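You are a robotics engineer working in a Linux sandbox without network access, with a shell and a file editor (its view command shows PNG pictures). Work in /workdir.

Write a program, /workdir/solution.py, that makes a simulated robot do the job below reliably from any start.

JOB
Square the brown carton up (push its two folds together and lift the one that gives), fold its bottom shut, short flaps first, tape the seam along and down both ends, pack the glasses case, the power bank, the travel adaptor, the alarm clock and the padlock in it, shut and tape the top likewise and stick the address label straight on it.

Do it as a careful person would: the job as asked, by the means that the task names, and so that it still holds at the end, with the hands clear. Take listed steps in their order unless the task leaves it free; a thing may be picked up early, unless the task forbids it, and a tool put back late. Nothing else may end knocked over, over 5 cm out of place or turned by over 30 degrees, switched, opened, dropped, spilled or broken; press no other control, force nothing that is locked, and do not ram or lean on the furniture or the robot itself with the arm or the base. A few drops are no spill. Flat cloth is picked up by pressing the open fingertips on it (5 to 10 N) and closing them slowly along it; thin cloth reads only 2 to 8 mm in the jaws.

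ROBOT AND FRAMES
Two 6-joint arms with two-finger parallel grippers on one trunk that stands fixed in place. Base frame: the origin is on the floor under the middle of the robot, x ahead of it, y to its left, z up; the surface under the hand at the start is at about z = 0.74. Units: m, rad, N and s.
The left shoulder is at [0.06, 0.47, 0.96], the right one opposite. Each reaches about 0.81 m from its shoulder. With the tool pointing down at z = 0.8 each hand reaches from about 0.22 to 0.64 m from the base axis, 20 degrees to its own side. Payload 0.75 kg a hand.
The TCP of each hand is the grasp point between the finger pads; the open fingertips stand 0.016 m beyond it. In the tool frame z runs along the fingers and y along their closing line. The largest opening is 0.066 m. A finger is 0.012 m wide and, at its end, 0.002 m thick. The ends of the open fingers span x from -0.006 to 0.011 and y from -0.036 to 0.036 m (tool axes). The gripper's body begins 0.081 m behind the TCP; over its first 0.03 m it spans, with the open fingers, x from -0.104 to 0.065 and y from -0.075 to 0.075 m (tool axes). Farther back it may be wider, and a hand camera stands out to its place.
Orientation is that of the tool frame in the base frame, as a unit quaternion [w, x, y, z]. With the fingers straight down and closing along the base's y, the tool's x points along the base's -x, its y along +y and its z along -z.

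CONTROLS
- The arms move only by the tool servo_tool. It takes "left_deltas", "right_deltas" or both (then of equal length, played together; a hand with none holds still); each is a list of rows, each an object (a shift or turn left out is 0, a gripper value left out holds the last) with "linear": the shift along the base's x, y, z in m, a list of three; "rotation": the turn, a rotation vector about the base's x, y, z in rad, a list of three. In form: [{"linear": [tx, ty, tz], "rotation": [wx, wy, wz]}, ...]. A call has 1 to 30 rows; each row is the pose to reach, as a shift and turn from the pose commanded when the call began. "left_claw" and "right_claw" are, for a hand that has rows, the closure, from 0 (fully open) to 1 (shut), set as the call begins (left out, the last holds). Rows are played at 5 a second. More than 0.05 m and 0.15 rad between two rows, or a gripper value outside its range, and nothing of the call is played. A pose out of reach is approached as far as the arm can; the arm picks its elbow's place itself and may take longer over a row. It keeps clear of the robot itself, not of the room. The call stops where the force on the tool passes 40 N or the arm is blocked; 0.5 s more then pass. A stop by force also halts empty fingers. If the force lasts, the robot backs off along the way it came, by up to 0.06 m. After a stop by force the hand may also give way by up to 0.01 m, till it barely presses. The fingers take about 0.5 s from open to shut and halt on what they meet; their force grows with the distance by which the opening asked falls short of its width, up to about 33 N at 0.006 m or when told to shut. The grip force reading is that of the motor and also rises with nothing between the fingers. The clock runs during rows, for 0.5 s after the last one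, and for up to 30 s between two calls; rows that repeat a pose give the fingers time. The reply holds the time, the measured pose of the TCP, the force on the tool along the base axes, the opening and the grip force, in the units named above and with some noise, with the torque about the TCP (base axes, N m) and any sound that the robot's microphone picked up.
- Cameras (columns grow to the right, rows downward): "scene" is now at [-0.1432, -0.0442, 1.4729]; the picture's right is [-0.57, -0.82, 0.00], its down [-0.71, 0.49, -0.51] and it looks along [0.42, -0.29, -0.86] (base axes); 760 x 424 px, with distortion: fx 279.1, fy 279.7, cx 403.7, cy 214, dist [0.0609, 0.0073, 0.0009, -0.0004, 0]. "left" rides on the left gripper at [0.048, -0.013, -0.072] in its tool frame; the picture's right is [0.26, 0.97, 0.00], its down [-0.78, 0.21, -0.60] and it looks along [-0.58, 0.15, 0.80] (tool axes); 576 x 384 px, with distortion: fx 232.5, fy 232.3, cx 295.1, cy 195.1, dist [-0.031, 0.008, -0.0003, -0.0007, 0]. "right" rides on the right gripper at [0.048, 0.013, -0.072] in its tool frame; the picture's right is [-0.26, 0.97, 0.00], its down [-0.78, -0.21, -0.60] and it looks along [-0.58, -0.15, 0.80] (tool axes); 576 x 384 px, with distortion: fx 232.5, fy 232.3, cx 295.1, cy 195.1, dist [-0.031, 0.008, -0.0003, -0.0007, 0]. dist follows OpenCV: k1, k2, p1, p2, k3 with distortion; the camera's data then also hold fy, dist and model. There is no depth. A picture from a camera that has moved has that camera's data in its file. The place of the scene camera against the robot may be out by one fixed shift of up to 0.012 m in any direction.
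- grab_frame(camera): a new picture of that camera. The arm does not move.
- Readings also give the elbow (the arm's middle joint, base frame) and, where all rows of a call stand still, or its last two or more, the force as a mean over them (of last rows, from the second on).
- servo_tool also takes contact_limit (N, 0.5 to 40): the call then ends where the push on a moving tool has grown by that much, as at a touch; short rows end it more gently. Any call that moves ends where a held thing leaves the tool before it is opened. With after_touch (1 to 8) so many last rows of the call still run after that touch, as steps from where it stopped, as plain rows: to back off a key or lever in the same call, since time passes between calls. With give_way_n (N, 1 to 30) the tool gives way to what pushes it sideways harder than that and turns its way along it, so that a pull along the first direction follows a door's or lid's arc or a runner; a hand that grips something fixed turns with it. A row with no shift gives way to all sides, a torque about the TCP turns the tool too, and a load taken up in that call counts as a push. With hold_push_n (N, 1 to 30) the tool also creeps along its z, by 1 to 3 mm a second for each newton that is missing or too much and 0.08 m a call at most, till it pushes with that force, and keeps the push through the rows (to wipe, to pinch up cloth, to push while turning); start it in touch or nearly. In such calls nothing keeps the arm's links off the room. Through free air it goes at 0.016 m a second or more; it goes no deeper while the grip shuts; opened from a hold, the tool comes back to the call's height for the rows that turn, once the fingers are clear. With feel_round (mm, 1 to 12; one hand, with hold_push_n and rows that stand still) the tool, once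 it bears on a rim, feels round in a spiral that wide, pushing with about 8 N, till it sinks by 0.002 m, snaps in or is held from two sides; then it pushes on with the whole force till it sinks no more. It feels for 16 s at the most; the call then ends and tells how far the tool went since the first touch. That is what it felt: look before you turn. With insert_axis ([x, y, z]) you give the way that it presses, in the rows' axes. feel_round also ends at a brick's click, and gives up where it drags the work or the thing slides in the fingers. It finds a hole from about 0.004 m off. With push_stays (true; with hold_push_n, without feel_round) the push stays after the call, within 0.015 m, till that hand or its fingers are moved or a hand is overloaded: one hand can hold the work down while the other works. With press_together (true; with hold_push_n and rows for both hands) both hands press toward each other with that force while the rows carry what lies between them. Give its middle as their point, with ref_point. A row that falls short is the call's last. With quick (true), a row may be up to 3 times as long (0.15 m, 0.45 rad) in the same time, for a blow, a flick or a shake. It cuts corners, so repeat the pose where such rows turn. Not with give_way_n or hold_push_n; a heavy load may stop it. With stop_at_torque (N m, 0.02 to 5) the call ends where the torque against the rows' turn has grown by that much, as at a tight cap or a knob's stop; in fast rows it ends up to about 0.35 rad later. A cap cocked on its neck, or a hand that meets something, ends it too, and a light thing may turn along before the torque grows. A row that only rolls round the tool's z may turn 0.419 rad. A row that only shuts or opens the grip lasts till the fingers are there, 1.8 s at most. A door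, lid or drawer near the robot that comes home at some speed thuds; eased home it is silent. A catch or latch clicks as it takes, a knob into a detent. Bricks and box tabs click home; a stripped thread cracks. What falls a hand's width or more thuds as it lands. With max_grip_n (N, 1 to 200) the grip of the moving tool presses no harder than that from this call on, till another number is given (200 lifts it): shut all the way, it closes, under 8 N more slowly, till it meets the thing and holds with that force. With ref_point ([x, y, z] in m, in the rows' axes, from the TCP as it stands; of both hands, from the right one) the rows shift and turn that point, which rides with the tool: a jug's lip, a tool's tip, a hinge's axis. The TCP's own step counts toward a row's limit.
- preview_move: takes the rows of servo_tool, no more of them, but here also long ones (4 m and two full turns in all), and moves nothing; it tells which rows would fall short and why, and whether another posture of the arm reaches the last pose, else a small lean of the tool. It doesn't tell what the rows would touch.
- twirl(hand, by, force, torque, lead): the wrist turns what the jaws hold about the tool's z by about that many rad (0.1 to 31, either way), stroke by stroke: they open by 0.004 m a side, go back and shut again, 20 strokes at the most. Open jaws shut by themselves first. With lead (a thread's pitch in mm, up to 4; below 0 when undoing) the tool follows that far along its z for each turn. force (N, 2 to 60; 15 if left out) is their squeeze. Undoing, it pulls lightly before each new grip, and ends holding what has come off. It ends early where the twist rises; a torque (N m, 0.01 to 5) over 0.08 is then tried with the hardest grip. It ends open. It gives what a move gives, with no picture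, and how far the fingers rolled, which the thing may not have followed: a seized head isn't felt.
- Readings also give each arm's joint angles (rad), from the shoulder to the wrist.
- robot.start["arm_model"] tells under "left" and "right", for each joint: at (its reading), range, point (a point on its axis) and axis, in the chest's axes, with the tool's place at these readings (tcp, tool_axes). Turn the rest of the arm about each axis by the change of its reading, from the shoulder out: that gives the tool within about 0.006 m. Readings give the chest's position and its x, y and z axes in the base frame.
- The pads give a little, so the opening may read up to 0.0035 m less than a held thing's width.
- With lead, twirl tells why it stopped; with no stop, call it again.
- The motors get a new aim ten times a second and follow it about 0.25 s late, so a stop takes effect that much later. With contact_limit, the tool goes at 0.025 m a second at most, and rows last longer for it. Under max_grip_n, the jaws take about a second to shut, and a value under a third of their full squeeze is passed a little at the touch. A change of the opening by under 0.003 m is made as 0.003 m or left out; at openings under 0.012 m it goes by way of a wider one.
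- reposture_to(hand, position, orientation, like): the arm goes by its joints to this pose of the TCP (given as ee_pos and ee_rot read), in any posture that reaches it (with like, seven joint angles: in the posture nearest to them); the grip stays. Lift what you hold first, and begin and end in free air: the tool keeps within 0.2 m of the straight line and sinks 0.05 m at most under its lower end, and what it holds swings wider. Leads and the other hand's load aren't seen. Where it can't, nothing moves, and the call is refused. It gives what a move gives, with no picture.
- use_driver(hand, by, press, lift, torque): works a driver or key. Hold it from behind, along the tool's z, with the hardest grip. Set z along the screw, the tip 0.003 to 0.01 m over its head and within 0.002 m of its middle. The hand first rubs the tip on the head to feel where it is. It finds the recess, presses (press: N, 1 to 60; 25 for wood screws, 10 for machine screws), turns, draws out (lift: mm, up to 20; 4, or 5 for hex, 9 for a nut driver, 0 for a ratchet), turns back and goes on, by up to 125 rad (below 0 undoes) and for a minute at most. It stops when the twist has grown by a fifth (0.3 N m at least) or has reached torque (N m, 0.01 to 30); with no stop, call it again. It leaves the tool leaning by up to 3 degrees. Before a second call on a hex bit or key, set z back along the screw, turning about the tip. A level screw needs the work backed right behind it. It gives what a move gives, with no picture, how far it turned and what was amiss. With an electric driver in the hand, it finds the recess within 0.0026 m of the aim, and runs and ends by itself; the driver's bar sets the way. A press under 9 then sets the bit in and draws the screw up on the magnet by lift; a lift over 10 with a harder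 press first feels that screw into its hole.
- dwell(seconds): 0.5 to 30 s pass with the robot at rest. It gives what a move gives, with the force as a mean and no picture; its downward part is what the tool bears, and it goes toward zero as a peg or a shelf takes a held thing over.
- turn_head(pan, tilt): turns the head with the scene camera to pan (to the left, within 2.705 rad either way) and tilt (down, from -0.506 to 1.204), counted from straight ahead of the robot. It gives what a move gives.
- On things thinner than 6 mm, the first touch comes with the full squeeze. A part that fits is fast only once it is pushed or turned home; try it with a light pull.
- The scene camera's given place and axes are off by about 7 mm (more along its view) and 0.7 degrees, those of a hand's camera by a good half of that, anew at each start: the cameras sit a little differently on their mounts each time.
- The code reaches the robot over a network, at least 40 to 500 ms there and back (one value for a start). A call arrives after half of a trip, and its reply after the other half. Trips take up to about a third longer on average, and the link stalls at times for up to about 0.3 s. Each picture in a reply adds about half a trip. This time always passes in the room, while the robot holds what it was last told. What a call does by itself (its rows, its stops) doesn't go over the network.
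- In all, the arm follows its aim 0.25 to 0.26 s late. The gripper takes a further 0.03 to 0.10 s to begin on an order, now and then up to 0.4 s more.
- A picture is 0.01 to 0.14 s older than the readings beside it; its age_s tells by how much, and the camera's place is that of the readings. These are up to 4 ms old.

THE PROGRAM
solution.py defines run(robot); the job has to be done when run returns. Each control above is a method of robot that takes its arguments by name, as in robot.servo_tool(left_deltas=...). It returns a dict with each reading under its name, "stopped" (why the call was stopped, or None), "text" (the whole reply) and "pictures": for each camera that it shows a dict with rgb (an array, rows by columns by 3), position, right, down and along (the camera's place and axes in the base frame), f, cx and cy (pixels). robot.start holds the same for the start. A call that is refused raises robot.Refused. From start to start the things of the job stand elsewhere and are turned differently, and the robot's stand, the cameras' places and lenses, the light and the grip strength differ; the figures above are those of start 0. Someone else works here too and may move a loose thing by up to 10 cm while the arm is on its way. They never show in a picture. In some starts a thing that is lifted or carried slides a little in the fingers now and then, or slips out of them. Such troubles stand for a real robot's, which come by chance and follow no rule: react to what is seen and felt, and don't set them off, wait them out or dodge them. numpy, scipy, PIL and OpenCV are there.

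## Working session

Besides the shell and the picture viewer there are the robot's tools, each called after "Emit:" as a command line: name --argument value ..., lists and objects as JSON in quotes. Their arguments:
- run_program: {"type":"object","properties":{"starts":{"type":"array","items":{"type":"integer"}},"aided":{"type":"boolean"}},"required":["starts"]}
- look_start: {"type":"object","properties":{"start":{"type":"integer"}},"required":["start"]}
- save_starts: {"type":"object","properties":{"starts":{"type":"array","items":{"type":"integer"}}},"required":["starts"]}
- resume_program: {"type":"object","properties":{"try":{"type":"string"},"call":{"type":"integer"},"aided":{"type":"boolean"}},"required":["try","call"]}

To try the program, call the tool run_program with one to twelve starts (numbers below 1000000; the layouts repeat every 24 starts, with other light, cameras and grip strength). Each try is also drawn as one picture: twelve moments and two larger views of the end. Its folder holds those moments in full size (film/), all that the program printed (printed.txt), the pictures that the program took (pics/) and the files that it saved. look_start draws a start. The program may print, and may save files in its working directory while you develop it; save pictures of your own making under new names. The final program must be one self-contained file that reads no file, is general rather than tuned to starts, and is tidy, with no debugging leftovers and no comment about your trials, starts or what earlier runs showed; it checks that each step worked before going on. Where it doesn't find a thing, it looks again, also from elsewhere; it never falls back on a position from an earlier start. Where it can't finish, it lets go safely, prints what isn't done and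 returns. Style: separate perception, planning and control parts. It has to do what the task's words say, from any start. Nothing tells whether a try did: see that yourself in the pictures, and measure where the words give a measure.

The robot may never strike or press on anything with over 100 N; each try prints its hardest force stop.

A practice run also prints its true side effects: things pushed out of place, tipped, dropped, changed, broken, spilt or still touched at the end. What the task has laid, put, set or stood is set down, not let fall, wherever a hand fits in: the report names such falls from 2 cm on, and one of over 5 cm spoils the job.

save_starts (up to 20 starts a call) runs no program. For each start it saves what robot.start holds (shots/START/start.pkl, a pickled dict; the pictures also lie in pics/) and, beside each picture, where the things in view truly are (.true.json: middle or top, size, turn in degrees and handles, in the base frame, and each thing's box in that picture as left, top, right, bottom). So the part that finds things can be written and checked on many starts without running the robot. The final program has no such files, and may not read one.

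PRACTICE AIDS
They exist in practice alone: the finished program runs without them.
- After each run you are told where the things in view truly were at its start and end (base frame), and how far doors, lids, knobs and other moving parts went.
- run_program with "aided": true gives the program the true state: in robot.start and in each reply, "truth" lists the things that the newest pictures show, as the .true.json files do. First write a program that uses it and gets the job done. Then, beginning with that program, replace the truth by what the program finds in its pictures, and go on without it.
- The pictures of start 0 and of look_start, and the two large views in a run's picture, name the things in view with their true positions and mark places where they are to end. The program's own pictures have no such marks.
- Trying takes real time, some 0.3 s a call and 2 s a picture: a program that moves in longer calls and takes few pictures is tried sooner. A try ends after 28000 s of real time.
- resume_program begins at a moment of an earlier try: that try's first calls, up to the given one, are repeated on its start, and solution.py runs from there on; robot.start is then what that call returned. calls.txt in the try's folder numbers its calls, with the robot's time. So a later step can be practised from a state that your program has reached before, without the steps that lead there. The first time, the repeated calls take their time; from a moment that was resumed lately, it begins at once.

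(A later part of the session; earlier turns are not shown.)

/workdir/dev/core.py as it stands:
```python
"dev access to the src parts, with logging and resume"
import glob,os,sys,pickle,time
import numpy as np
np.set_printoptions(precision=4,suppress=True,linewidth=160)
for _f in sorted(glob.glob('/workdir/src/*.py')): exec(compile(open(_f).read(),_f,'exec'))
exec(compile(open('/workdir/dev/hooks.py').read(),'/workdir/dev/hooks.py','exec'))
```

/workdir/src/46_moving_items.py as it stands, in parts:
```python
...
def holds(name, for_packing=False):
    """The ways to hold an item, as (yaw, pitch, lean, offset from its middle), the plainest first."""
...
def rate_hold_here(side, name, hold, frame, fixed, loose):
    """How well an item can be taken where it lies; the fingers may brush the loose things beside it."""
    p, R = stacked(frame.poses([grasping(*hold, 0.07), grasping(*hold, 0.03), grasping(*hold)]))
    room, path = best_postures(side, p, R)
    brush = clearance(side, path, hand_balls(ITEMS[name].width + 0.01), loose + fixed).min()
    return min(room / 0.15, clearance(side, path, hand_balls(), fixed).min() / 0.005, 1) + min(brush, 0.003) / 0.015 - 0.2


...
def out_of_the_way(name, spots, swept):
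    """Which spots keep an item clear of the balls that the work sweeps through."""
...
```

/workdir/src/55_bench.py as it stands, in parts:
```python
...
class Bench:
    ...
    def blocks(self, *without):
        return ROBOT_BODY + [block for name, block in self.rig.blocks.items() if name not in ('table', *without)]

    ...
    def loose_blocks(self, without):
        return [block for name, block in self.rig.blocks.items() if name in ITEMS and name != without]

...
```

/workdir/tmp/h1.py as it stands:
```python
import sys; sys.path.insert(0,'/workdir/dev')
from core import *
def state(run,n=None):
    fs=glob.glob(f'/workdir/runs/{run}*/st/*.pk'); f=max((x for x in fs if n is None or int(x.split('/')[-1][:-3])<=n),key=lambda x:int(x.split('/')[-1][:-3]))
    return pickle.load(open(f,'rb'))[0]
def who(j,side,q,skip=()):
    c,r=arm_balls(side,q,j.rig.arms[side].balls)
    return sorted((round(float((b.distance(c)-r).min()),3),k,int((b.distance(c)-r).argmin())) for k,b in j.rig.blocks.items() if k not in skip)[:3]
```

```bash
cd /workdir; dev/ev 113 170
```

```text
== 113_start1
<0:0> <1:6> <2:46> <3:123> <4:156> <5:206> <6:222> fold_flaps: the carton is not to be made out @ 225 Trouble fold_flaps:33 bring:22 find_standing:13 fit_carton:100 fold_flaps: the carton is not to be made out @ 237 Trouble fold_flaps:33 bring:22 find_standing:13 fit_carton:100 fold_flaps: the carton is not to be made out @ 249 Trouble fold_flaps:33 bring:22 find_standing:13 fit_carton:100 fold_flaps: the carton is not to be made out @ 261 Trouble fold_flaps:33 bring:22 find_standing:13 fit_carton:100 FAILED 270 File "/workdir/src/64_shutting.py", line 13, in find_standing 
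== 113_start2
<0:0> <1:6> <2:47> clear_next: there is no way to move the travel adaptor @ 137 Trouble clear_next:210 clear_next: there is no way to move the travel adaptor @ 149 Trouble clear_next:210 clear_next: there is no way to move the travel adaptor @ 161 Trouble clear_next:210 clear_next: there is no way to move the travel adaptor @ 173 Trouble clear_next:210 make_room: there is no way to move the travel adaptor @ 182 Trouble make_room:200 repeat:28 <genexpr>:28 clear_next:210 clear_next: there is no way to move the travel adaptor @ 194 Trouble clear_next:210 clear_next: there is no way to move the travel adaptor @ 206 Trouble clear_next:210 clear_next: there is no way to move the travel adaptor @ 218 Trouble clear_next:210 clear_next: there is no way to move the travel adaptor @ 230 Trouble clear_next:210 make_room: there is no way to move the travel adaptor @ 239 Trouble make_room:200 repeat:28 <genexpr>:28 clear_next:210 clear_next: there is no way to move the travel adaptor @ 251 Trouble clear_next:210 clear_next: there is no way to move the travel adaptor @ 263 Trouble clear_next:210 clear_next: there is no way to move the travel adaptor @ 275 Trouble clear_next:210 clear_next: there is no way to move the travel adaptor @ 287 Trouble clear_next:210 make_room: there is no way to move the travel adaptor @ 296 Trouble make_room:200 repeat:28 <genexpr>:28 clear_next:210 clear_next: there is no way to move the travel adaptor @ 308 Trouble clear_next:210 clear_next: there is no way to move the travel adaptor @ 320 Trouble clear_next:210 clear_next: there is no way to move the travel adaptor @ 332 Trouble clear_next:210 clear_next: there is no way to move the travel adaptor @ 344 Trouble clear_next:210 make_room: there is no way to move the travel adaptor @ 353 Trouble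 make_room:200 repeat:28 <genexpr>:28 clear_next:210 FAILED 362 ~~~~~~~~~~~^^^^^^^^^^^^^^^^^^^^^^^^^^^^^^^^^^^^^^^^^^^^^^^^^^^^^^^^^^^^^^^^^^^^^^^^^^^^^^^^^^^^^^^^ 
== 113_start3
<0:0> <1:6> <2:45> <3:122> <4:144> <5:173> <6:189> <7:241> ST -0.097 0.012 x10  ST -0.075 0.012 x4  ST 0.115 0.012 x10 NO ST 0.14 -0.006 x2  ST 0.14 -0.025 x2 NO B0 <8:360> <9:363> turn_over: the carton is not to be made out @ 405 Trouble turn_over:23 find_turned:13 find_standing:13 fit_carton:100 turn_over: the carton is not to be made out @ 417 Trouble turn_over:23 find_turned:13 find_standing:13 fit_carton:100 turn_over: the carton is not to be made out @ 429 Trouble turn_over:23 find_turned:13 find_standing:13 fit_carton:100 turn_over: the carton is not to be made out @ 441 Trouble turn_over:23 find_turned:13 find_standing:13 fit_carton:100 FAILED 450 File "/workdir/src/64_shutting.py", line 13, in find_standing 
== 113_start4
<0:0> <1:6> <2:46> clear_next: (left hand): the force on the tool passed its limit at 40 N  @ 54 Stopped clear_next:208 <genexpr>:208 put_aside:217 carry:168 take:136 move:170 play:152 <3:111> <4:123> <5:152> stand_up: the right arm does not reach @ 157 Trouble stand_up:124 squeeze:108 travel:208 stand_up: the right arm does not reach @ 171 Trouble stand_up:124 squeeze:108 travel:208 stand_up: the right arm does not reach @ 185 Trouble stand_up:124 squeeze:108 travel:208 stand_up: the right arm does not reach @ 199 Trouble stand_up:124 squeeze:108 travel:208 FAILED 208 ~~~~~~~~~^^^^^^^ 
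== 113_start5
<0:0> <1:6> <2:48> clear_next: the power bank is not to be seen @ 95 Trouble clear_next:204 relocate:114 <3:121> <4:133> square: (right hand): the force on the tool passed its limit at 49 N  @ 154 Stopped square:56 overbend:89 move:170 play:152 <5:166> <6:182> <7:234> tape_shut: the roller is not to be made out @ 283 Trouble tape_shut:137 sight:63 tape_shut: the roller is not to be made out @ 327 Trouble tape_shut:137 sight:63 ST -0.14 -0.03 x4  ST -0.097 0.012 x2  ST -0.054 0.012 x4  ST -0.032 0.012 x2  ST 0.075 0.012 x10 NO ST 0.097 0.012 x10 NO ST 0.115 0.012 x10 NO tape_shut: (right hand): the arm was blocked (hand on something outside) @ 448 Stopped tape_shut:139 lay_strip:102 roll:73 move:170 play:152 FAILED 460 Traceback (most recent call last): 
== 113_start6
<0:0> <1:6> <2:47> clear_next: the alarm clock is not where it was @ 67 Trouble clear_next:208 <genexpr>:208 put_aside:217 carry:168 take:131 <3:143> <4:165> <5:194> <6:210> <7:262> ST 0.097 0.012 x10 NO ST 0.115 0.012 x10 NO tape_shut: (right hand): the arm was blocked (hand on the other arm) @ 357 Stopped tape_shut:139 lay_strip:102 roll:73 move:170 play:152 FAILED 369 Traceback (most recent call last): 
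== 113_start7
<0:0> <1:6> <2:48> clear_next: there is no way to move the travel adaptor @ 81 Trouble clear_next:210 clear_next: there is no way to move the travel adaptor @ 93 Trouble clear_next:210 clear_next: there is no way to move the travel adaptor @ 105 Trouble clear_next:210 clear_next: there is no way to move the travel adaptor @ 117 Trouble clear_next:210 make_room: there is no way to move the travel adaptor @ 126 Trouble make_room:200 repeat:28 <genexpr>:28 clear_next:210 clear_next: there is no way to move the travel adaptor @ 138 Trouble clear_next:210 clear_next: there is no way to move the travel adaptor @ 150 Trouble clear_next:210 clear_next: there is no way to move the travel adaptor @ 162 Trouble clear_next:210 clear_next: there is no way to move the travel adaptor @ 174 Trouble clear_next:210 make_room: there is no way to move the travel adaptor @ 183 Trouble make_room:200 repeat:28 <genexpr>:28 clear_next:210 clear_next: there is no way to move the travel adaptor @ 195 Trouble clear_next:210 clear_next: there is no way to move the travel adaptor @ 207 Trouble clear_next:210 clear_next: there is no way to move the travel adaptor @ 219 Trouble clear_next:210 clear_next: there is no way to move the travel adaptor @ 231 Trouble clear_next:210 make_room: there is no way to move the travel adaptor @ 240 Trouble make_room:200 repeat:28 <genexpr>:28 clear_next:210 clear_next: there is no way to move the travel adaptor @ 252 Trouble clear_next:210 clear_next: there is no way to move the travel adaptor @ 264 Trouble clear_next:210 clear_next: there is no way to move the travel adaptor @ 276 Trouble clear_next:210 clear_next: there is no way to move the travel adaptor @ 288 Trouble clear_next:210 make_room: there is no way to move the travel adaptor @ 297 Trouble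 make_room:200 repeat:28 <genexpr>:28 clear_next:210 FAILED 306 ~~~~~~~~~~~^^^^^^^^^^^^^^^^^^^^^^^^^^^^^^^^^^^^^^^^^^^^^^^^^^^^^^^^^^^^^^^^^^^^^^^^^^^^^^^^^^^^^^^^ 
== 113_start8
<0:0> <1:6> <2:46> clear_next: the glasses case is not where it was @ 82 Trouble clear_next:208 <genexpr>:208 put_aside:217 carry:168 take:131 clear_next: the glasses case is not where it was @ 97 Trouble clear_next:208 <genexpr>:208 put_aside:217 carry:168 take:131 clear_next: the glasses case is not where it was @ 112 Trouble clear_next:208 <genexpr>:208 put_aside:217 carry:168 take:131 clear_next: the glasses case is not where it was @ 127 Trouble clear_next:208 <genexpr>:208 put_aside:217 carry:168 take:131 make_room: the glasses case is not where it was @ 136 Trouble make_room:200 repeat:28 <genexpr>:28 clear_next:208 <genexpr>:208 put_aside:217 carry:168 take:131 clear_next: the glasses case is not where it was @ 151 Trouble clear_next:208 <genexpr>:208 put_aside:217 carry:168 take:131 clear_next: the glasses case is not where it was @ 166 Trouble clear_next:208 <genexpr>:208 put_aside:217 carry:168 take:131 clear_next: the glasses case is not where it was @ 181 Trouble clear_next:208 <genexpr>:208 put_aside:217 carry:168 take:131 clear_next: the glasses case is not where it was @ 196 Trouble clear_next:208 <genexpr>:208 put_aside:217 carry:168 take:131 make_room: the glasses case is not where it was @ 205 Trouble make_room:200 repeat:28 <genexpr>:28 clear_next:208 <genexpr>:208 put_aside:217 carry:168 take:131 clear_next: the glasses case is not where it was @ 220 Trouble clear_next:208 <genexpr>:208 put_aside:217 carry:168 take:131 clear_next: the glasses case is not where it was @ 235 Trouble clear_next:208 <genexpr>:208 put_aside:217 carry:168 take:131 clear_next: the glasses case is not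 where it was @ 250 Trouble clear_next:208 <genexpr>:208 put_aside:217 carry:168 take:131 clear_next: the glasses case is not where it was @ 265 Trouble clear_next:208 <genexpr>:208 put_aside:217 carry:168 take:131 make_room: the glasses case is not where it was @ 274 Trouble make_room:200 repeat:28 <genexpr>:28 clear_next:208 <genexpr>:208 put_aside:217 carry:168 take:131 clear_next: the glasses case is not where it was @ 289 Trouble clear_next:208 <genexpr>:208 put_aside:217 carry:168 take:131 clear_next: the glasses case is not where it was @ 304 Trouble clear_next:208 <genexpr>:208 put_aside:217 carry:168 take:131 clear_next: the glasses case is not where it was @ 319 Trouble clear_next:208 <genexpr>:208 put_aside:217 carry:168 take:131 clear_next: the glasses case is not where it was @ 334 Trouble clear_next:208 <genexpr>:208 put_aside:217 carry:168 take:131 make_room: the glasses case is not where it was @ 343 Trouble make_room:200 repeat:28 <genexpr>:28 clear_next:208 <genexpr>:208 put_aside:217 carry:168 take:131 FAILED 352 File "/workdir/src/60_job.py", line 208, in <genexpr> 
```

```bash
cd /workdir; cat > dev/ev <<'E'
#!/bin/bash
# dev/ev RUN : the events of whole runs
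for d in /workdir/runs/$1*; do echo "== $(basename $d)"; grep -E '^[a-z_]+: |^FAILED|^DONE|^WHERE|^BARE|thud|crack|^STUCK|^STEP' $d/log.txt | sed -E 's/^STEP ([0-9]+) [a-z ]+ ([0-9]+) t=.*/<\1:\2>/; s/^ +>> //; s/^STUCK/ST/; s/  +/ /g; s/stopped in row [0-9]+ //; s/; the commanded.*//; s/\(the readings.*//; s/^BARE \[\]/B0/; s/^WHERE ([0-9]+) (Trouble|Stopped)/@\1/; s/(attempt|repeat|<genexpr>|move|play):[0-9]+ ?//g; s/^FAILED ([0-9]+).*/FAILED \1/; s/the force on the tool passed its limit at/F/' | cut -c1-${2:-130} | awk '{k=$0; if(k ~ /^@/) sub(/^@[0-9]+/,"",k); if(k ~ /^(ST|B)/ || seen[k]++<2) print}' | tr '\n' ' '; echo; done
E
cat src/46_moving_items.py; sed -n '/def grasping/,/def stowing/p' src/42_motions.py
```

```text
# ======================================================================== planning: moving items about

SPOTS = np.array(list(product(np.arange(0.24, 0.63, 0.02), np.arange(-1.04, 0.46, 0.02), range(0, 360, 30))))
Carry = namedtuple('Carry', 'merit side hold spot')


def holds(name, for_packing=False):
    """The ways to hold an item, as (yaw, pitch, lean, offset from its middle), the plainest first."""
    oblong = ITEMS[name].length > 1.5 * ITEMS[name].width
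    yaws = (0, 180) if oblong or name == 'padlock' else (0, 90, 180, 270)
    if for_packing:
        return [(yaw, 90, 0, 0) for yaw in yaws if name != 'padlock' or yaw == 180]
    offsets = (0, 0.3 * ITEMS[name].length, -0.3 * ITEMS[name].length) if oblong else (0,)
    return sorted(product(yaws, (90, 75, 60, 45, 105, 120), (0, -12, 12, -22, 22), offsets), key=awkwardness)


def plain_holds(name):
    return [hold for hold in holds(name) if hold[1] in (90, 60) and not any(hold[2:])]


def awkwardness(hold):
    return abs(hold[1] - 90) / 200 + (hold[2] / 25) ** 2 + abs(hold[3]) * 10


def holding_stage(side, name, hold):
    block = item_block(name, BASE)
    body = slab(*np.c_[block.centre - block.half, block.centre + block.half][:2], TABLE_Z + 0.01, 0.05)
    return Stage([(side, [grasping(*hold, 0.07), grasping(*hold)])], body, body[:, :2])


def rate_holds(side, name, options, spots, table, blocks):
    """For each spot, the rating of the best of these holds."""
    return np.max([holding_stage(side, name, hold).rate(spots, table, blocks, 0) for hold in options], 0)


def rate_hold_here(side, name, hold, frame, fixed, loose):
    """How well an item can be taken where it lies; the fingers may brush the loose things beside it."""
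    p, R = stacked(frame.poses([grasping(*hold, 0.07), grasping(*hold, 0.03), grasping(*hold)]))
    room, path = best_postures(side, p, R)
    brush = clearance(side, path, hand_balls(ITEMS[name].width + 0.01), loose + fixed).min()
    return min(room / 0.15, clearance(side, path, hand_balls(), fixed).min() / 0.005, 1) + min(brush, 0.003) / 0.015 - 0.2


def ease_of_taking(name, frame, fixed, loose):
    """How easily either hand can take an item where it lies; below 0 it hardly can."""
    return max(rate_hold_here(side, name, hold, frame, fixed, loose) - awkwardness(hold) for side in SIDES for hold in holds(name))


def out_of_the_way(name, spots, swept):
    """Which spots keep an item clear of the balls that the work sweeps through."""
    item = ITEMS[name]
    low = swept[swept[:, 2] - swept[:, 3] < TABLE_Z + item.height + 0.015]
    body = holding_stage('left', name, holds(name)[0]).body
    points = np.c_[spots[:, :2], np.zeros(len(spots))][:, None] + body @ about(2, rad(spots[:, 2])).swapaxes(1, 2)
    touched = [KDTree(low[low[:, 3] == radius, :2]).query(points[..., :2], distance_upper_bound=radius + 0.015)[0] < np.inf
               for radius in np.unique(low[:, 3])]
    return ~np.any(touched, (0, 2))


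def plan_carry(name, frame, worth, table, fixed, loose):
    """The best way to bring an item to one of SPOTS, whose worth is given for each hand; None if there is none."""
    best = Carry(0, None, None, None)
    for side, values in worth.items():
        spots, values = SPOTS[values > 0], values[values > 0]
        here = [(rate_hold_here(side, name, hold, frame, fixed, loose), hold) for hold in holds(name)]
        here = sorted((entry for entry in here if entry[0] > -0.3), key=lambda entry: awkwardness(entry[1]) - entry[0])
        for rating, hold in here[:10] if len(spots) else ():
            there = holding_stage(side, name, hold).rate(spots, table, fixed + loose, 0.3)
            way = norm(spots[:, :2] - frame.numbers[:2], axis=1) + np.abs(wrap(spots[:, 2] - frame.yaw)) / 1000
            merit = np.where(there > 0.3, values + rating + np.minimum(there, 1) - awkwardness(hold) - way, 0)
            if merit.max() > best.merit:
                best = Carry(merit.max(), side, hold, Frame(*spots[merit.argmax()]))
    return best if best.side else None


def plan_move(name, frame, wanted, table, fixed, loose, by_stages):
    """A carry to a spot that is wanted or, by stages, to one from which the other hand can go on; or None."""
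    carry = plan_carry(name, frame, dict.fromkeys(SIDES, wanted), table, fixed, loose)
    if carry or not by_stages:
        return carry
    worth = {side: 3.0 * (rate_holds(other, name, plain_holds(name), SPOTS, table, fixed + loose) > 0.7)
             for side, other in (SIDES, SIDES[::-1])}
    return plan_carry(name, frame, worth, table, fixed, loose)


def plan_drag(name, frame, table, fixed, loose):
    """A hand, and its way to drag an item that cannot be grasped to where it can; or None."""
    best, body = (0, None), holding_stage('left', name, holds(name)[0]).body
    for distance, direction in product((0.05, 0.09), range(0, 360, 30)):
        shift = distance * turn(Z, direction) @ X
        points = frame.world(body) + np.linspace(0, 1, 6)[:, None, None] * shift
        gaps = np.min([block.distance(points).min(1) for block in fixed + loose], 0)
        if gaps.min() < min(gaps[0], 0.008) - 0.001 or Block(BASE, table[:2], table[2:4], (0, 2)).distance(points).max() > -0.01:
            continue
        ease = ease_of_taking(name, Frame(*(frame.origin + shift)[:2], frame.yaw), fixed, loose)
        for side, pitch, swing in product(SIDES, (65, 50, 35), (0, -30, 30)):
            head = heading(frame.origin - SHOULDER[side]) + swing
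            way = [shifted(on_item(name, head, pitch, gap), frame.origin + by) for gap, by in ((0.04, 0), (0, 0), (0, shift))]
            room, path = best_postures(side, *stacked(filled_in(way)))
            merit = min(room / 0.1, clearance(side, path, hand_balls(0), fixed + loose).min() / 0.005, ease)
            best = max(best, (merit, (side, way)), key=lambda entry: entry[0])
    return best[1]


# ======================================================================== planning: where to look from

JOINT_WEIGHTS = vec(1, 2, 2, 1, 1, 0.4)


def viewing_postures(view, target, facing, distances, blocks):
    """Postures in which the hand camera that took this view sees a point of a surface that faces this way."""
    p0, R0 = forward(view.side, view.reading)
    eye, ray = R0.T @ (view.told[0] - p0), R0.T @ view.told[1] @ unit(vec(0, -0.15, 1))
    limits = np.c_[(-180, 5, -180, distances[0]), (180, 100, 180, distances[1])]
    head, pitch, roll, distance = np.random.default_rng(1).uniform(*limits.T, (6000, 4)).T
    R = about(2, rad(head)) @ about(1, rad(90 + pitch)) @ about(2, rad(roll))
    p = target - (R @ ray) * distance[:, None] - R @ eye
    keep = (p[:, 2] > 0.89) & (p[:, 2] < 1.1) & (p[:, 0] > 0.25) & (R @ ray @ facing < -0.55)
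    q = inverse(view.side, p[keep], R[keep]).reshape(-1, 6)
    q = q[(slack(q[:, None]) > 0.2) & (clearance(view.side, q, hand_balls(), blocks) > 0.04)]
    if not len(q):
        raise Trouble(f'the {view.side} camera gets no good view')
    return q[np.argsort(norm((q - view.reading) * JOINT_WEIGHTS, axis=1))]


def calibration_postures(view, target, blocks, count=7):
    """A tour of postures, as different as may be, from which a hand camera sees a point on the table."""
    q = viewing_postures(view, target, Z, (0.2, 0.42), blocks)
    chosen = [0]
    while len(chosen) < count:
        chosen.append(norm((q[:, None] - q[chosen]) * JOINT_WEIGHTS, axis=-1).min(1).argmax())
    tour = [view.reading]
    while chosen:
        tour.append(q[chosen.pop(np.abs(q[chosen] - tour[-1]).sum(1).argmin())])
    return tour[1:]


def grasping(yaw, pitch, lean, offset, back=0.0):
    """A hold on an item, in the item's frame; the jaws close across its length if yaw is 0 or 180."""
    R = turn(Z, yaw) @ turn(X, lean) @ tool(0, pitch)
    point, _ = tip_at((TABLE_Z + 0.003 + 0.02 * abs(sin(lean))) * Z, R, vec(0.0037, 0, 0.016 * sin(pitch)))
    return point * (0, 0, 1) - (0.0037 * R[:, 0]) * (1, 1, 0) + offset * X + back * unit(Z - R[:, 2]), R


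def on_item(name, head, pitch, gap=0.0):
    """The shut fingers on the middle of an item's top."""
    return tip_at((TABLE_Z + ITEMS[name].height + 0.001 + gap) * Z, tool(head, pitch))


def stowing(name):
```

```bash
cd /workdir; cat src/34_finding.py | sed -n 1,110p
```

```text
# ======================================================================== perception: finding things

# for each item: its colour, one that it shows at least in part, and one that it never shows
ITEM_LOOKS = {'glasses case': (is_purple, is_purple, is_green), 'power bank': (is_navy, is_navy, is_green),
              'travel adaptor': (is_white_or_shaded, is_white, is_green),
              'alarm clock': (either(is_green, is_white, is_pale_green), is_green, is_purple),
              'padlock': (either(is_brass, is_board), is_brass, is_red_or_orange)}


def patches(view, colour, z, area, step=0.003, closing=0.0, opening=0.006):
    """The patches of a colour on the level z, without gaps and strips up to a width; largest first, as points."""
    grid = level_grid(area[:2], area[2:], z, step)
    mask = view.shows(colour, grid).astype(np.uint8)
    for kind, width in ((cv2.MORPH_CLOSE, closing), (cv2.MORPH_OPEN, opening)):
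        mask = cv2.morphologyEx(mask, kind, cv2.getStructuringElement(cv2.MORPH_ELLIPSE, (int(width / step) | 1,) * 2),
                                borderType=cv2.BORDER_CONSTANT, borderValue=0)
    _, labels, stats, _ = cv2.connectedComponentsWithStats(mask, connectivity=4)
    return [grid[labels == 1 + i] for i in np.argsort(-stats[1:, cv2.CC_STAT_AREA])[:30]]


def rectangle(points):
    """The least rectangle round some points: a frame with W along its longer side, its length and its width."""
    centre, (a, b), angle = cv2.minAreaRect(points[:, :2].astype(np.float32))
    return Frame(*centre, angle + 90 * (b > a)), max(a, b), min(a, b)


def find_table(view):
    """The table's edges: least and most x, least and most y, and its turn."""
    parts = patches(view, is_table, TABLE_Z, (0.1, 1.4, -1.4, 0.8), 0.005)
    points = np.concatenate([part for part in parts if len(part) > 0.15 * len(parts[0])])
    low, high = np.percentile(points, (0.3, 99.7), axis=0)
    return vec(low[0], high[0], low[1], high[1], 0)


def find_flat_carton(view, table):
    """The frame of the flat carton, or None."""
    area = table[0] + 0.012, 0.8, table[2] + 0.02, table[3] - 0.02
    for points in patches(view, is_board, TABLE_Z + 0.01, area, 0.004, 0.02, 0.16)[:2]:
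        middle = rectangle(points)[0]
        guess = Frame(middle.x, middle.y, wrap(middle.yaw - 90, 180)).moved(u=INNER_W / 2)
        frame, share = place([view], lying_carton(BASE, 2), guess, is_board, (0.03, 0.03, 8), reaches=(12, 8, 4, 2))
        if share > 0.4:
            return frame
    return None


def place(views, solids, guess, colour, spread=(0.02, 0.02, 20), **options):
    """Fit solids that stand in a frame; gives the frame and the share of their contour that agrees."""
    values, share = fit(views, lambda v: [Frame(*v).world(solid) for solid in solids], (guess.x, guess.y, guess.yaw),
                        spread, colour, **options)
    return Frame(*values), share


def pixels_for(view, length, point):
    return length * view.focal[0] / norm(point - view.position)


def find_item(view, name, area, step=0.003):
    """The frame of an item within this area of the table, or None."""
    item, (colour, telltale, rival) = ITEMS[name], ITEM_LOOKS[name]
    grid = level_grid(area[:2], area[2:], TABLE_Z + 0.6 * item.height, step)
    own, telling, rivalling = (view.shows(c, grid).astype(np.float32) for c in (colour, telltale, rival))
    extent = step * (int(item.length / 2 / step) + 8.5)
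    window = level_grid((step / 2 - extent, extent), (step / 2 - extent, extent), 0, step)
    best = 0.3, None
    for yaw in range(0, 180 if item.length > 1.5 * item.width else 90, 10):
        beyond = (np.abs(Frame(0, 0, yaw).local(window)[..., :2]) - (item.length / 2, item.width / 2)).max(-1)
        inner, ring = beyond < 0, (beyond > 0.003) & (beyond < 0.012)
        score = (cv2.filter2D(own, -1, inner / inner.sum() - ring / ring.sum())
                 + np.minimum(3 * cv2.filter2D(telling - 3 * rivalling, -1, inner / inner.sum()) - 0.5, 0))
        if score.max() > best[0]:
            best = score.max(), Frame(*grid.reshape(-1, 3)[score.argmax(), :2], yaw)
    if best[1] is None:
        return None
    guess = toward_shackle(view, best[1]) if name == 'padlock' else best[1]
    reach = max(pixels_for(view, 0.02, guess.at(0, 0, TABLE_Z)), 6)
    return place([view], [item_solid(name)], guess, colour, (0.012, 0.012, 8), reaches=np.geomspace(reach, 2, 5))[0]


def toward_shackle(view, body):
    """The padlock's frame, turned so that W points to the steel beside its body."""
    shackle = level_grid((0.027, 0.043), (-0.012, 0.013), TABLE_Z + 0.01, 0.003).reshape(-1, 3)
    frames = [body.moved(yaw=yaw) for yaw in range(0, 360, 5)]
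    r, b, light = view.colours(view.project(np.array([frame.world(shackle) for frame in frames])))
    steel = np.where((r > 0.3) | (r < 0) | (np.abs(b + 0.15) > 0.25) | (light < -1.1), 0, r - b).mean(1)
    return frames[np.argmax(sum(np.roll(steel, shift) for shift in range(-2, 3)))]


def find_gun(view, area):
    """The frame of the tape gun that lies on its side, or None."""
    found, colour = [(None, 0.33)], either(is_red_or_orange, is_tape)
    for points in patches(view, is_red_or_orange, GUN_Z + 0.01, area, closing=0.03)[:2]:
        centre = points.mean(0)
        axis = np.linalg.svd(points - centre, full_matrices=False)[2][0]
        for way in (axis, -axis):
            guess = Frame(*centre[:2], heading(way) - 10).moved(w=-0.005)
            reach = max(pixels_for(view, 0.015, centre), 8)
            found.append(place([view], [solid + GUN_Z * Z for solid in gun_solids()], guess, colour,
                               reaches=(reach, reach / 2, 3, 2)))
    return max(found, key=lambda result: result[1])[0]


def find_roller(view, roller, axes):
    """Where the roller of the held gun is, given about where it should be and the gun's axes; or None."""
    def shape(values):
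        return [roller + values[:3] + (solid - ROLLER) @ (axes @ spin(values[3:])).T for solid in tape_solids()]

    values, share = fit([view], shape, np.zeros(6), (0.008,) * 3 + (0.02, 0.05, 0.02), is_tape, reaches=(8, 6, 4, 3, 2))
    return roller + values[:3] if share > 0.3 else None
```

```bash
cd /workdir; for s in 2 7 8; do echo == $s; grep -E '^MOVE|^clear|^STEP' runs/113_start$s/log.txt | uniq | head -14 | cut -c1-110; ls runs/113_start$s/my | grep png | sed -n 17,36p | sed 's/.png//' | tr '\n' ' '; done; sed -n '/STEP 2/,/WHERE/p' runs/113_start4/log.txt | cut -c1-130
```

```text
== 2
STEP 0 find the things 0 t=0 cpu=0
STEP 1 calibrate 6 t=7 cpu=1
STEP 2 make room 47 t=111 cpu=32
MOVE power bank ('right', (0, 75, 0, 0), (0.3800, -0.9400, 0.0))
MOVE travel adaptor ('left', (90, 120, 0, 0), (0.4600, 0.2000, 0.0))
MOVE glasses case ('left', (0, 90, -12, 0), (0.4600, 0.1200, 90.0))
MOVE alarm clock ('right', (0, 90, 0, 0), (0.4400, -0.0800, 30.0))
MOVE alarm clock ('left', (270, 45, 0, 0), (0.6200, 0.1800, 30.0))
MOVE padlock ('right', (180, 45, 0, 0), (0.3600, 0.1400, 240.0))
MOVE travel adaptor None
clear_next: there is no way to move the travel adaptor
MOVE travel adaptor None
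clear_next: there is no way to move the travel adaptor
MOVE travel adaptor None
042_right 045_right 047_scene 050_scene 053_right 065_scene 068_left 079_scene 082_left 093_scene 096_right 107_scene 110_left 121_scene 124_right 126_right 137_scene 149_scene 161_scene 173_scene == 7
STEP 0 find the things 0 t=0 cpu=0
STEP 1 calibrate 6 t=8 cpu=1
STEP 2 make room 48 t=122 cpu=32
MOVE power bank ('left', (0, 90, 0, 0), (0.4400, 0.0800, 120.0))
MOVE padlock ('right', (180, 45, 0, 0), (0.4000, -0.7800, 180.0))
MOVE travel adaptor None
clear_next: there is no way to move the travel adaptor
MOVE travel adaptor None
clear_next: there is no way to move the travel adaptor
MOVE travel adaptor None
clear_next: there is no way to move the travel adaptor
MOVE travel adaptor None
clear_next: there is no way to move the travel adaptor
MOVE travel adaptor None
042_right 045_right 048_scene 051_scene 054_left 065_scene 068_right 070_right 081_scene 093_scene 105_scene 117_scene 138_scene 150_scene 162_scene 174_scene 195_scene 207_scene 219_scene 231_scene == 8
STEP 0 find the things 0 t=0 cpu=0
STEP 1 calibrate 6 t=11 cpu=1
STEP 2 make room 46 t=125 cpu=42
MOVE travel adaptor ('right', (90, 90, 0, 0), (0.3000, -0.6000, 90.0))
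MOVE alarm clock ('right', (0, 75, 0, 0), (0.5200, -0.8000, 30.0))
MOVE glasses case ('left', (180, 90, 0, -0.042), (0.3600, 0.3200, 90.0))
clear_next: the glasses case is not where it was
MOVE glasses case ('left', (180, 90, 0, -0.042), (0.3600, 0.3200, 90.0))
clear_next: the glasses case is not where it was
MOVE glasses case ('left', (180, 90, 0, -0.042), (0.3600, 0.3200, 90.0))
clear_next: the glasses case is not where it was
MOVE glasses case ('left', (180, 90, 0, -0.042), (0.3600, 0.3200, 90.0))
clear_next: the glasses case is not where it was
MOVE glasses case ('left', (180, 90, 0, -0.042), (0.3600, 0.3200, 90.0))
041_right 043_right 046_scene 049_scene 053_right 065_scene 068_right 079_scene 082_left 094_scene 097_left 109_scene 112_left 124_scene 127_left 148_scene 151_left 163_scene 166_left 178_scene STEP 2 make room 46 t=108 cpu=35
[47 t=140] l p=[0.176 0.617 1.089] e=[1 1 0] re=[0 0 0] f=[-4 -2 -4] op=0.0659
[48 t=141] r p=[ 0.177 -0.616  1.088] e=[ 2  0 -1] re=[0 0 0] f=[ 3 -2  3] op=0.0659
MOVE glasses case ('left', (0, 90, 0, 0), (0.4400, 0.1400, 90.0))
[50 t=148] r p=[ 0.176 -0.615  1.088] e=[ 0  0 -1] re=[0 0 0] f=[ 1 -2  0] op=0.0659
[51 t=153] l p=[0.391 0.147 0.83 ] e=[-1  0  1] re=[ 0  0 -1] f=[-8  7  3] op=0.0659
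[53 t=154] l p=[0.392 0.143 0.813] e=[ 2 -1  4] re=[ 0 -1  0] f=[ 1 -1  4] op=0.0659
[54 t=156] l p=[0.4   0.136 0.791] e=[10 -8 32] re=[-2 -3  1] f=[-1  1  3] op=0.0659
   >> 54 stopped in row 6 (left hand): the force on the tool passed its limit at 40 N (the readings are from after the stop); the 
clear_next: stopped in row 6 (left hand): the force on the tool passed its limit at 40 N (the readings are from after the stop); t
WHERE 54 Stopped attempt:19 clear_next:208 <genexpr>:208 put_aside:217 carry:168 take:136 move:170 play:152
```

```bash
cd /workdir; cat dev/view.py; python3 - <<'E'
import cv2,numpy as np
def im(r,n,c=None,s=1):
    a=cv2.imread(f'/workdir/runs/113_start{r}/my/{n}.png')
    if c: a=a[c[1]:c[3],c[0]:c[2]]
    a=cv2.resize(a,(576,384),interpolation=cv2.INTER_CUBIC); cv2.putText(a,f'{r}:{n}',(5,20),0,0.7,(0,0,255),2); return a
C=(220,100,520,300)
cv2.imwrite('/workdir/tmp/v.png',np.vstack([np.hstack([im(2,'137_scene',(200,110,500,310)),im(2,'082_left'),im(7,'081_scene',(220,130,520,330))]),np.hstack([im(8,'079_scene',(200,150,500,350)),im(8,'082_left'),im(4,'052_left')])]))
E
```

```text
import sys,glob,os,cv2
sys.path.insert(0,'/workdir/tmp'); from mont import *
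# view.py run [cols] [scale] [filter...]
def last(): return sorted(glob.glob('/workdir/runs/*'),key=os.path.getmtime)[-1]
run=sys.argv[1]; run=last() if run=='last' else glob.glob(f'/workdir/runs/{run}*')[0]
cols=int(sys.argv[2]); sc=float(sys.argv[3]); flt=sys.argv[4:]
crop=None
if flt and flt[0].startswith('c:'): crop=list(map(int,flt[0][2:].split(','))); flt=flt[1:]
ims=[]
for f in sorted(glob.glob(run+'/my/*.png')):
    b=os.path.basename(f)
    if flt and not any(x in b for x in flt): continue
    i=cv2.imread(f)
    if 'scene' in b:
        if crop: i=i[crop[1]:crop[3],crop[0]:crop[2]]; i=cv2.resize(i,None,fx=576/i.shape[1],fy=576/i.shape[1],interpolation=cv2.INTER_CUBIC)
    else: i=cv2.rotate(i,cv2.ROTATE_180)
    i=i.copy(); cv2.putText(i,b[:-4],(4,16),0,0.55,(0,0,255),2); ims.append(i)
cv2.imwrite('/workdir/tmp/v.png',montage(ims,cols,sc)); print(run,len(ims))
```

View /workdir/tmp/v.png

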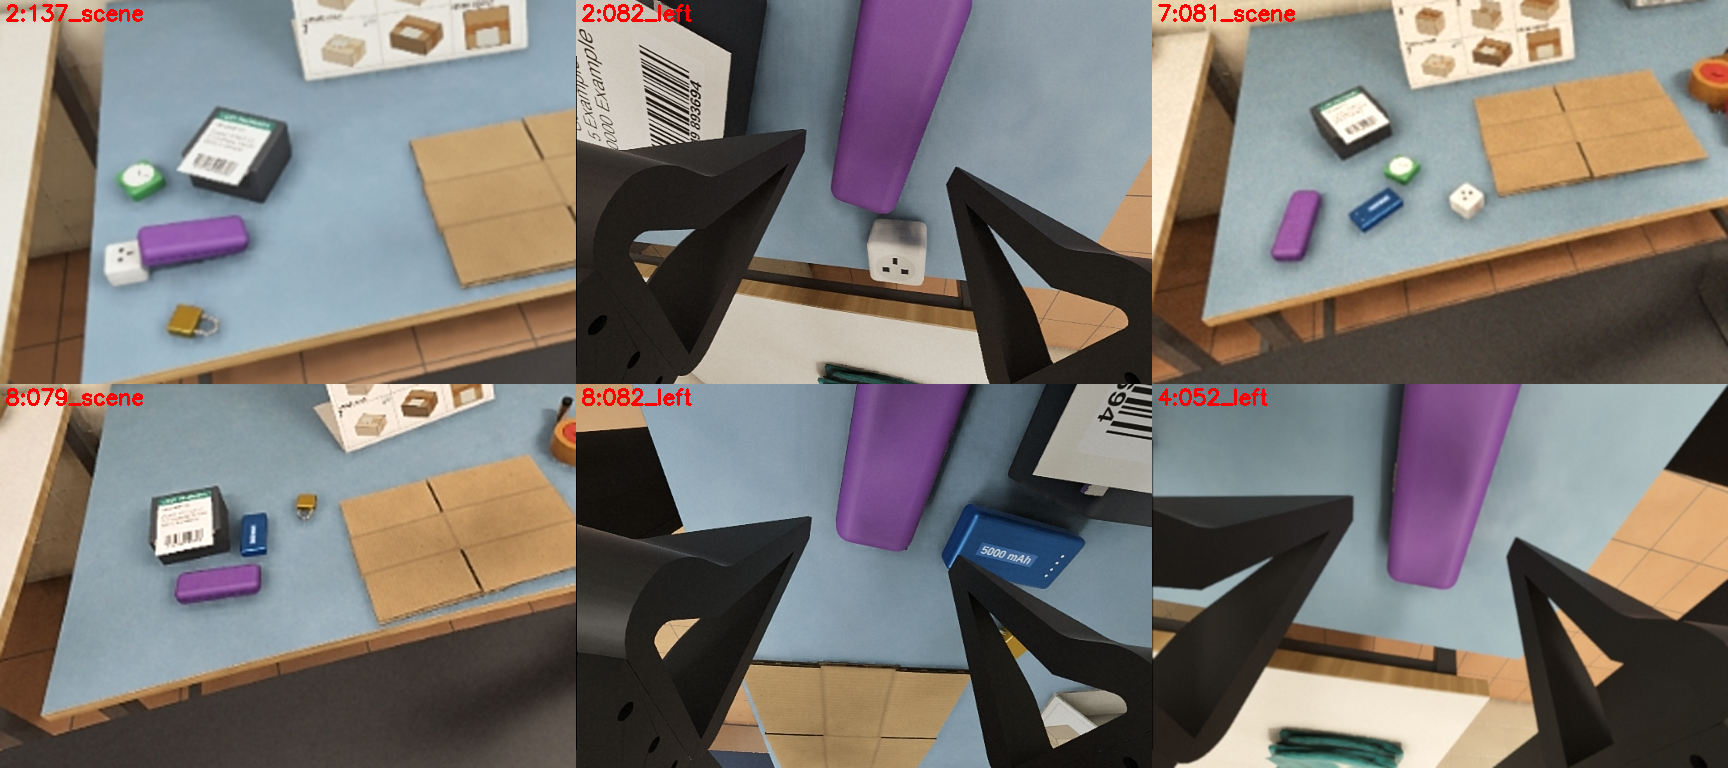

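```bash
cd /workdir; cat tmp/t13.py; cat tmp/g1.py | head -20; sed -n '/^def fit/,/^def coverage/p;/^def contour/,/^def /p' src/30_camera.py | head -120
```

```text
import sys; sys.path.insert(0,'/workdir/tmp')
from g1 import *
from h1 import state
import re
for run in sys.argv[1:]:
    j=state(run); log=open(glob.glob(f'/workdir/runs/{run}*/log.txt')[0]).read()
    for f in sorted(glob.glob(f'/workdir/runs/{run}*/my/*.pkl')):
        n,c=os.path.basename(f)[:-4].split('_')
        if int(n)<46: continue
        v,arms,T=load(run,n); v.table_colour=j.bench.tints[c]; o=[]
        for name in ITEMS:
            t=T.get(name)
            if not t or t['centre'][2]>0.762: continue
            if c!='scene' and norm(arms[c].pose[0]-t['centre'])>0.09: continue
            if c=='scene' and name!='travel adaptor': continue
            g=Frame(*t['centre'][:2],t['yaw']); f=j.bench.find(name,v,g)
            o.append(f"{name.split()[-1][:4]} "+(f"{((f.moved(w=0.0135*(name=='padlock')).origin-g.origin)[:2]*1000).round().astype(int)} {wrap(f.yaw-g.yaw,90):.0f}" if f else 'None'))
        if o and (c!='scene' or int(n)<130): print(run[:3],n,c[0],*o,end=' | ')
    print()
import sys; sys.path.insert(0,'/workdir/dev')
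from core import *
def load(run,n):
    f=glob.glob(f'/workdir/runs/{run}*/my/{n}*.pkl')[0]; d=pickle.load(open(f,'rb')); arms={}
    for k,e in d['arms'].items(): a=Arm(k); a.__dict__.update(e); arms[k]=a
    pic=dict(d['pic'],rgb=cv2.imread(f[:-3]+'png')[:,:,::-1]); c=f[:-4].split('_')[-1]
    v=View(pic).correct(d['scene_error']) if c=='scene' else View(pic,arms[c]).correct(arms[c].mount,arms[c].offsets)
    return v,arms,{t['name']:t for t in d['truth'] or []}
def gun_frame(pose,lean=GUN_DROOP):
    G=pose[1]@gun_in_hand(lean).T; return pose[0]-G@GUN_GRIP,G
if __name__=='__main__':
    v,arms,T=load(sys.argv[1],sys.argv[2]); t=T['red tape gun']; o,G=gun_frame(arms['right'].pose)
    print('centre err in gun frame',(vec(*t['centre'])-o)@G,'handle',(vec(*t['handles'][0])-o)@G,'should be',[-0.0939,-0.0179,0],t['foot_top_z'],'roller model',o+G@ROLLER)
def fit(views, shape, guess, spread, colour, reaches=(8, 5, 3, 2), **options):
    """Fit the solids shape(values) to the views; gives the values and the share of the contour that agrees."""
    values, spread = vec(*guess), vec(*spread)
    for reach in reaches:
        outlines = [Outline(view, shape(values), colour, reach, **options) for view in views]

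        def errors(trial):
            corners = np.concatenate(shape(trial))
            return np.concatenate([outline.errors(corners) for outline in outlines])

        values = improve(errors, values, vec(*guess), spread, reach / 2, 3)
    return values, (np.abs(errors(values)) < 1.2).sum() / max(sum(outline.expected for outline in outlines), 1)


def coverage(view, solids):
```

```bash
cd /workdir; cat > tmp/a1.py <<'E'
import sys; sys.path.insert(0,'/workdir/tmp')
from h1 import *
for n in (78,81,95):
    j=state('113_start2',n); print(n,{k:str(v) for k,v in j.bench.places.items() if k in ITEMS},j.bench.table)
j=state('113_start7',84); print({k:str(v) for k,v in j.bench.places.items()},j.bench.table)
b=j.bench; name='travel adaptor'
print(sorted(((round(rate_hold_here(s,name,h,b.places[name],b.blocks(*ITEMS),b.loose_blocks(name)),2),s,h) for s in SIDES for h in holds(name)),reverse=True)[:4])
swept = [stage.swept(site) for stage, site in j.plan.values()]
print([ (k,out_of_the_way(name,SPOTS,s).sum()) for k,s in zip(j.plan,swept)])
E
python3 tmp/a1.py; sed -n '/^class View/,/^def /p' src/30_camera.py
```

```text
78 {'glasses case': '(0.4623, 0.0869, 70.3)', 'power bank': '(0.3800, -0.9400, 0.0)', 'travel adaptor': '(0.4600, 0.2000, 0.0)', 'alarm clock': '(0.4891, -0.1465, 30.2)', 'padlock': '(0.6394, -0.1294, 190.0)'} [ 0.2942  1.1448 -1.1005  0.2642 -0.321 ]
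81 {'glasses case': '(0.4623, 0.0869, 70.3)', 'power bank': '(0.3800, -0.9400, 0.0)', 'travel adaptor': '(0.5930, 0.0660, 40.0)', 'alarm clock': '(0.4891, -0.1465, 30.2)', 'padlock': '(0.6394, -0.1294, 190.0)'} [ 0.2942  1.1448 -1.1005  0.2642 -0.321 ]
95 {'glasses case': '(0.4770, 0.1187, 86.3)', 'power bank': '(0.3800, -0.9400, 0.0)', 'travel adaptor': '(0.6451, 0.0183, 59.5)', 'alarm clock': '(0.4891, -0.1465, 30.2)', 'padlock': '(0.6394, -0.1294, 190.0)'} [ 0.2942  1.1448 -1.1005  0.2642 -0.321 ]
{'gun': '(0.5562, -0.7072, -21.6)', 'label': '(0.6402, 0.1016, 25.2)', 'glasses case': '(0.4381, 0.2219, 169.3)', 'power bank': '(0.4400, 0.0800, 120.0)', 'travel adaptor': '(0.7781, -0.0457, 0.1)', 'alarm clock': '(0.5271, 0.0254, 50.5)', 'padlock': '(0.4000, -0.7800, 180.0)', 'carton': '(0.5596, -0.2767, -2.2)'} [ 0.3051  1.1563 -1.0005  0.3639  0.1016]
[(np.float64(-3.49), 'right', (270, 120, 22, 0)), (np.float64(-3.49), 'right', (270, 120, 12, 0)), (np.float64(-3.49), 'right', (270, 120, 0, 0)), (np.float64(-3.49), 'right', (270, 120, -12, 0))]
[('tape bottom', np.int64(14516)), ('shut bottom', np.int64(14528)), ('stand up', np.int64(14468)), ('square', np.int64(10820)), ('turn over', np.int64(13600)), ('pack', np.int64(13552)), ('tape top', np.int64(14592)), ('shut top', np.int64(14124)), ('label', np.int64(13240))]
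class View:
    """A picture, and the true place of the camera that took it."""

    def __init__(self, picture, arm=None):
        self.rgb = picture['rgb'].astype(np.float32)
        self.focal, self.centre = vec(picture['f'], picture['fy']), vec(picture['cx'], picture['cy'])
        self.dist = vec(*picture['dist'])
        self.told = vec(*picture['position']), np.array([picture['right'], picture['down'], picture['along']]).T
        self.position, self.axes = self.told
        self.side, self.reading = (arm.side, arm.reading) if arm else (None, None)
        self.table_colour = None       # how this camera renders the table top

    def correct(self, mount, offsets=None):
        """Place the camera, given its turn and shift on its mount and the arm's joint offsets."""
        position, axes = self.told
        if self.side is None:
            self.position, self.axes = position + mount[3:], spin(mount[:3]) @ axes
        else:
            (p0, R0), (p, R) = forward(self.side, self.reading), forward(self.side, self.reading + offsets)
            self.position = p + R @ (R0.T @ (position - p0) + mount[3:])
            self.axes, self.hand = R @ spin(mount[:3]) @ R0.T @ axes, (p, R)
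        return self

    def project(self, points):
        local = (points - self.position) @ self.axes
        x, y = np.moveaxis(np.clip(local[..., :2] / np.maximum(local[..., 2:], 1e-3), -2, 2), -1, 0)
        k1, k2, p1, p2, k3 = self.dist
        r = x * x + y * y
        gain = 1 + r * (k1 + r * (k2 + r * k3))
        return self.centre + self.focal * np.stack([x * gain + 2 * p1 * x * y + p2 * (r + 2 * x * x),
                                                    y * gain + 2 * p2 * x * y + p1 * (r + 2 * y * y)], -1)

    def rays(self, pixels):
        flat = cv2.undistortPoints(((pixels - self.centre) / self.focal).reshape(-1, 1, 2), np.eye(3), self.dist)
        return flat.reshape(-1, 2) @ self.axes[:, :2].T + self.axes[:, 2]

    def on_level(self, pixels, z):
        """Where the rays through these pixels meet the level z."""
        rays = self.rays(pixels)
        return self.position + rays * ((z - self.position[2]) / np.minimum(rays[:, 2:], -1e-6))

    def inside(self, pixels, border=2):
        return ((pixels > border) & (pixels < vec(*self.rgb.shape[1::-1]) - 1 - border)).all(-1)

    def colours(self, pixels):
        """Colours relative to the table's, as red over green, blue over green and brightness (logarithms)."""
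        r, g, b = np.moveaxis(np.log((sample(self.rgb, pixels) + 4) / (self.table_colour + 4)), -1, 0)
        return r - g, b - g, g

    def shows(self, colour, points):
        """Which of these points are in the picture and have this colour there."""
        pixels = self.project(points)
        return self.inside(pixels) & colour(*self.colours(pixels))


def sample(image, pixels):
```

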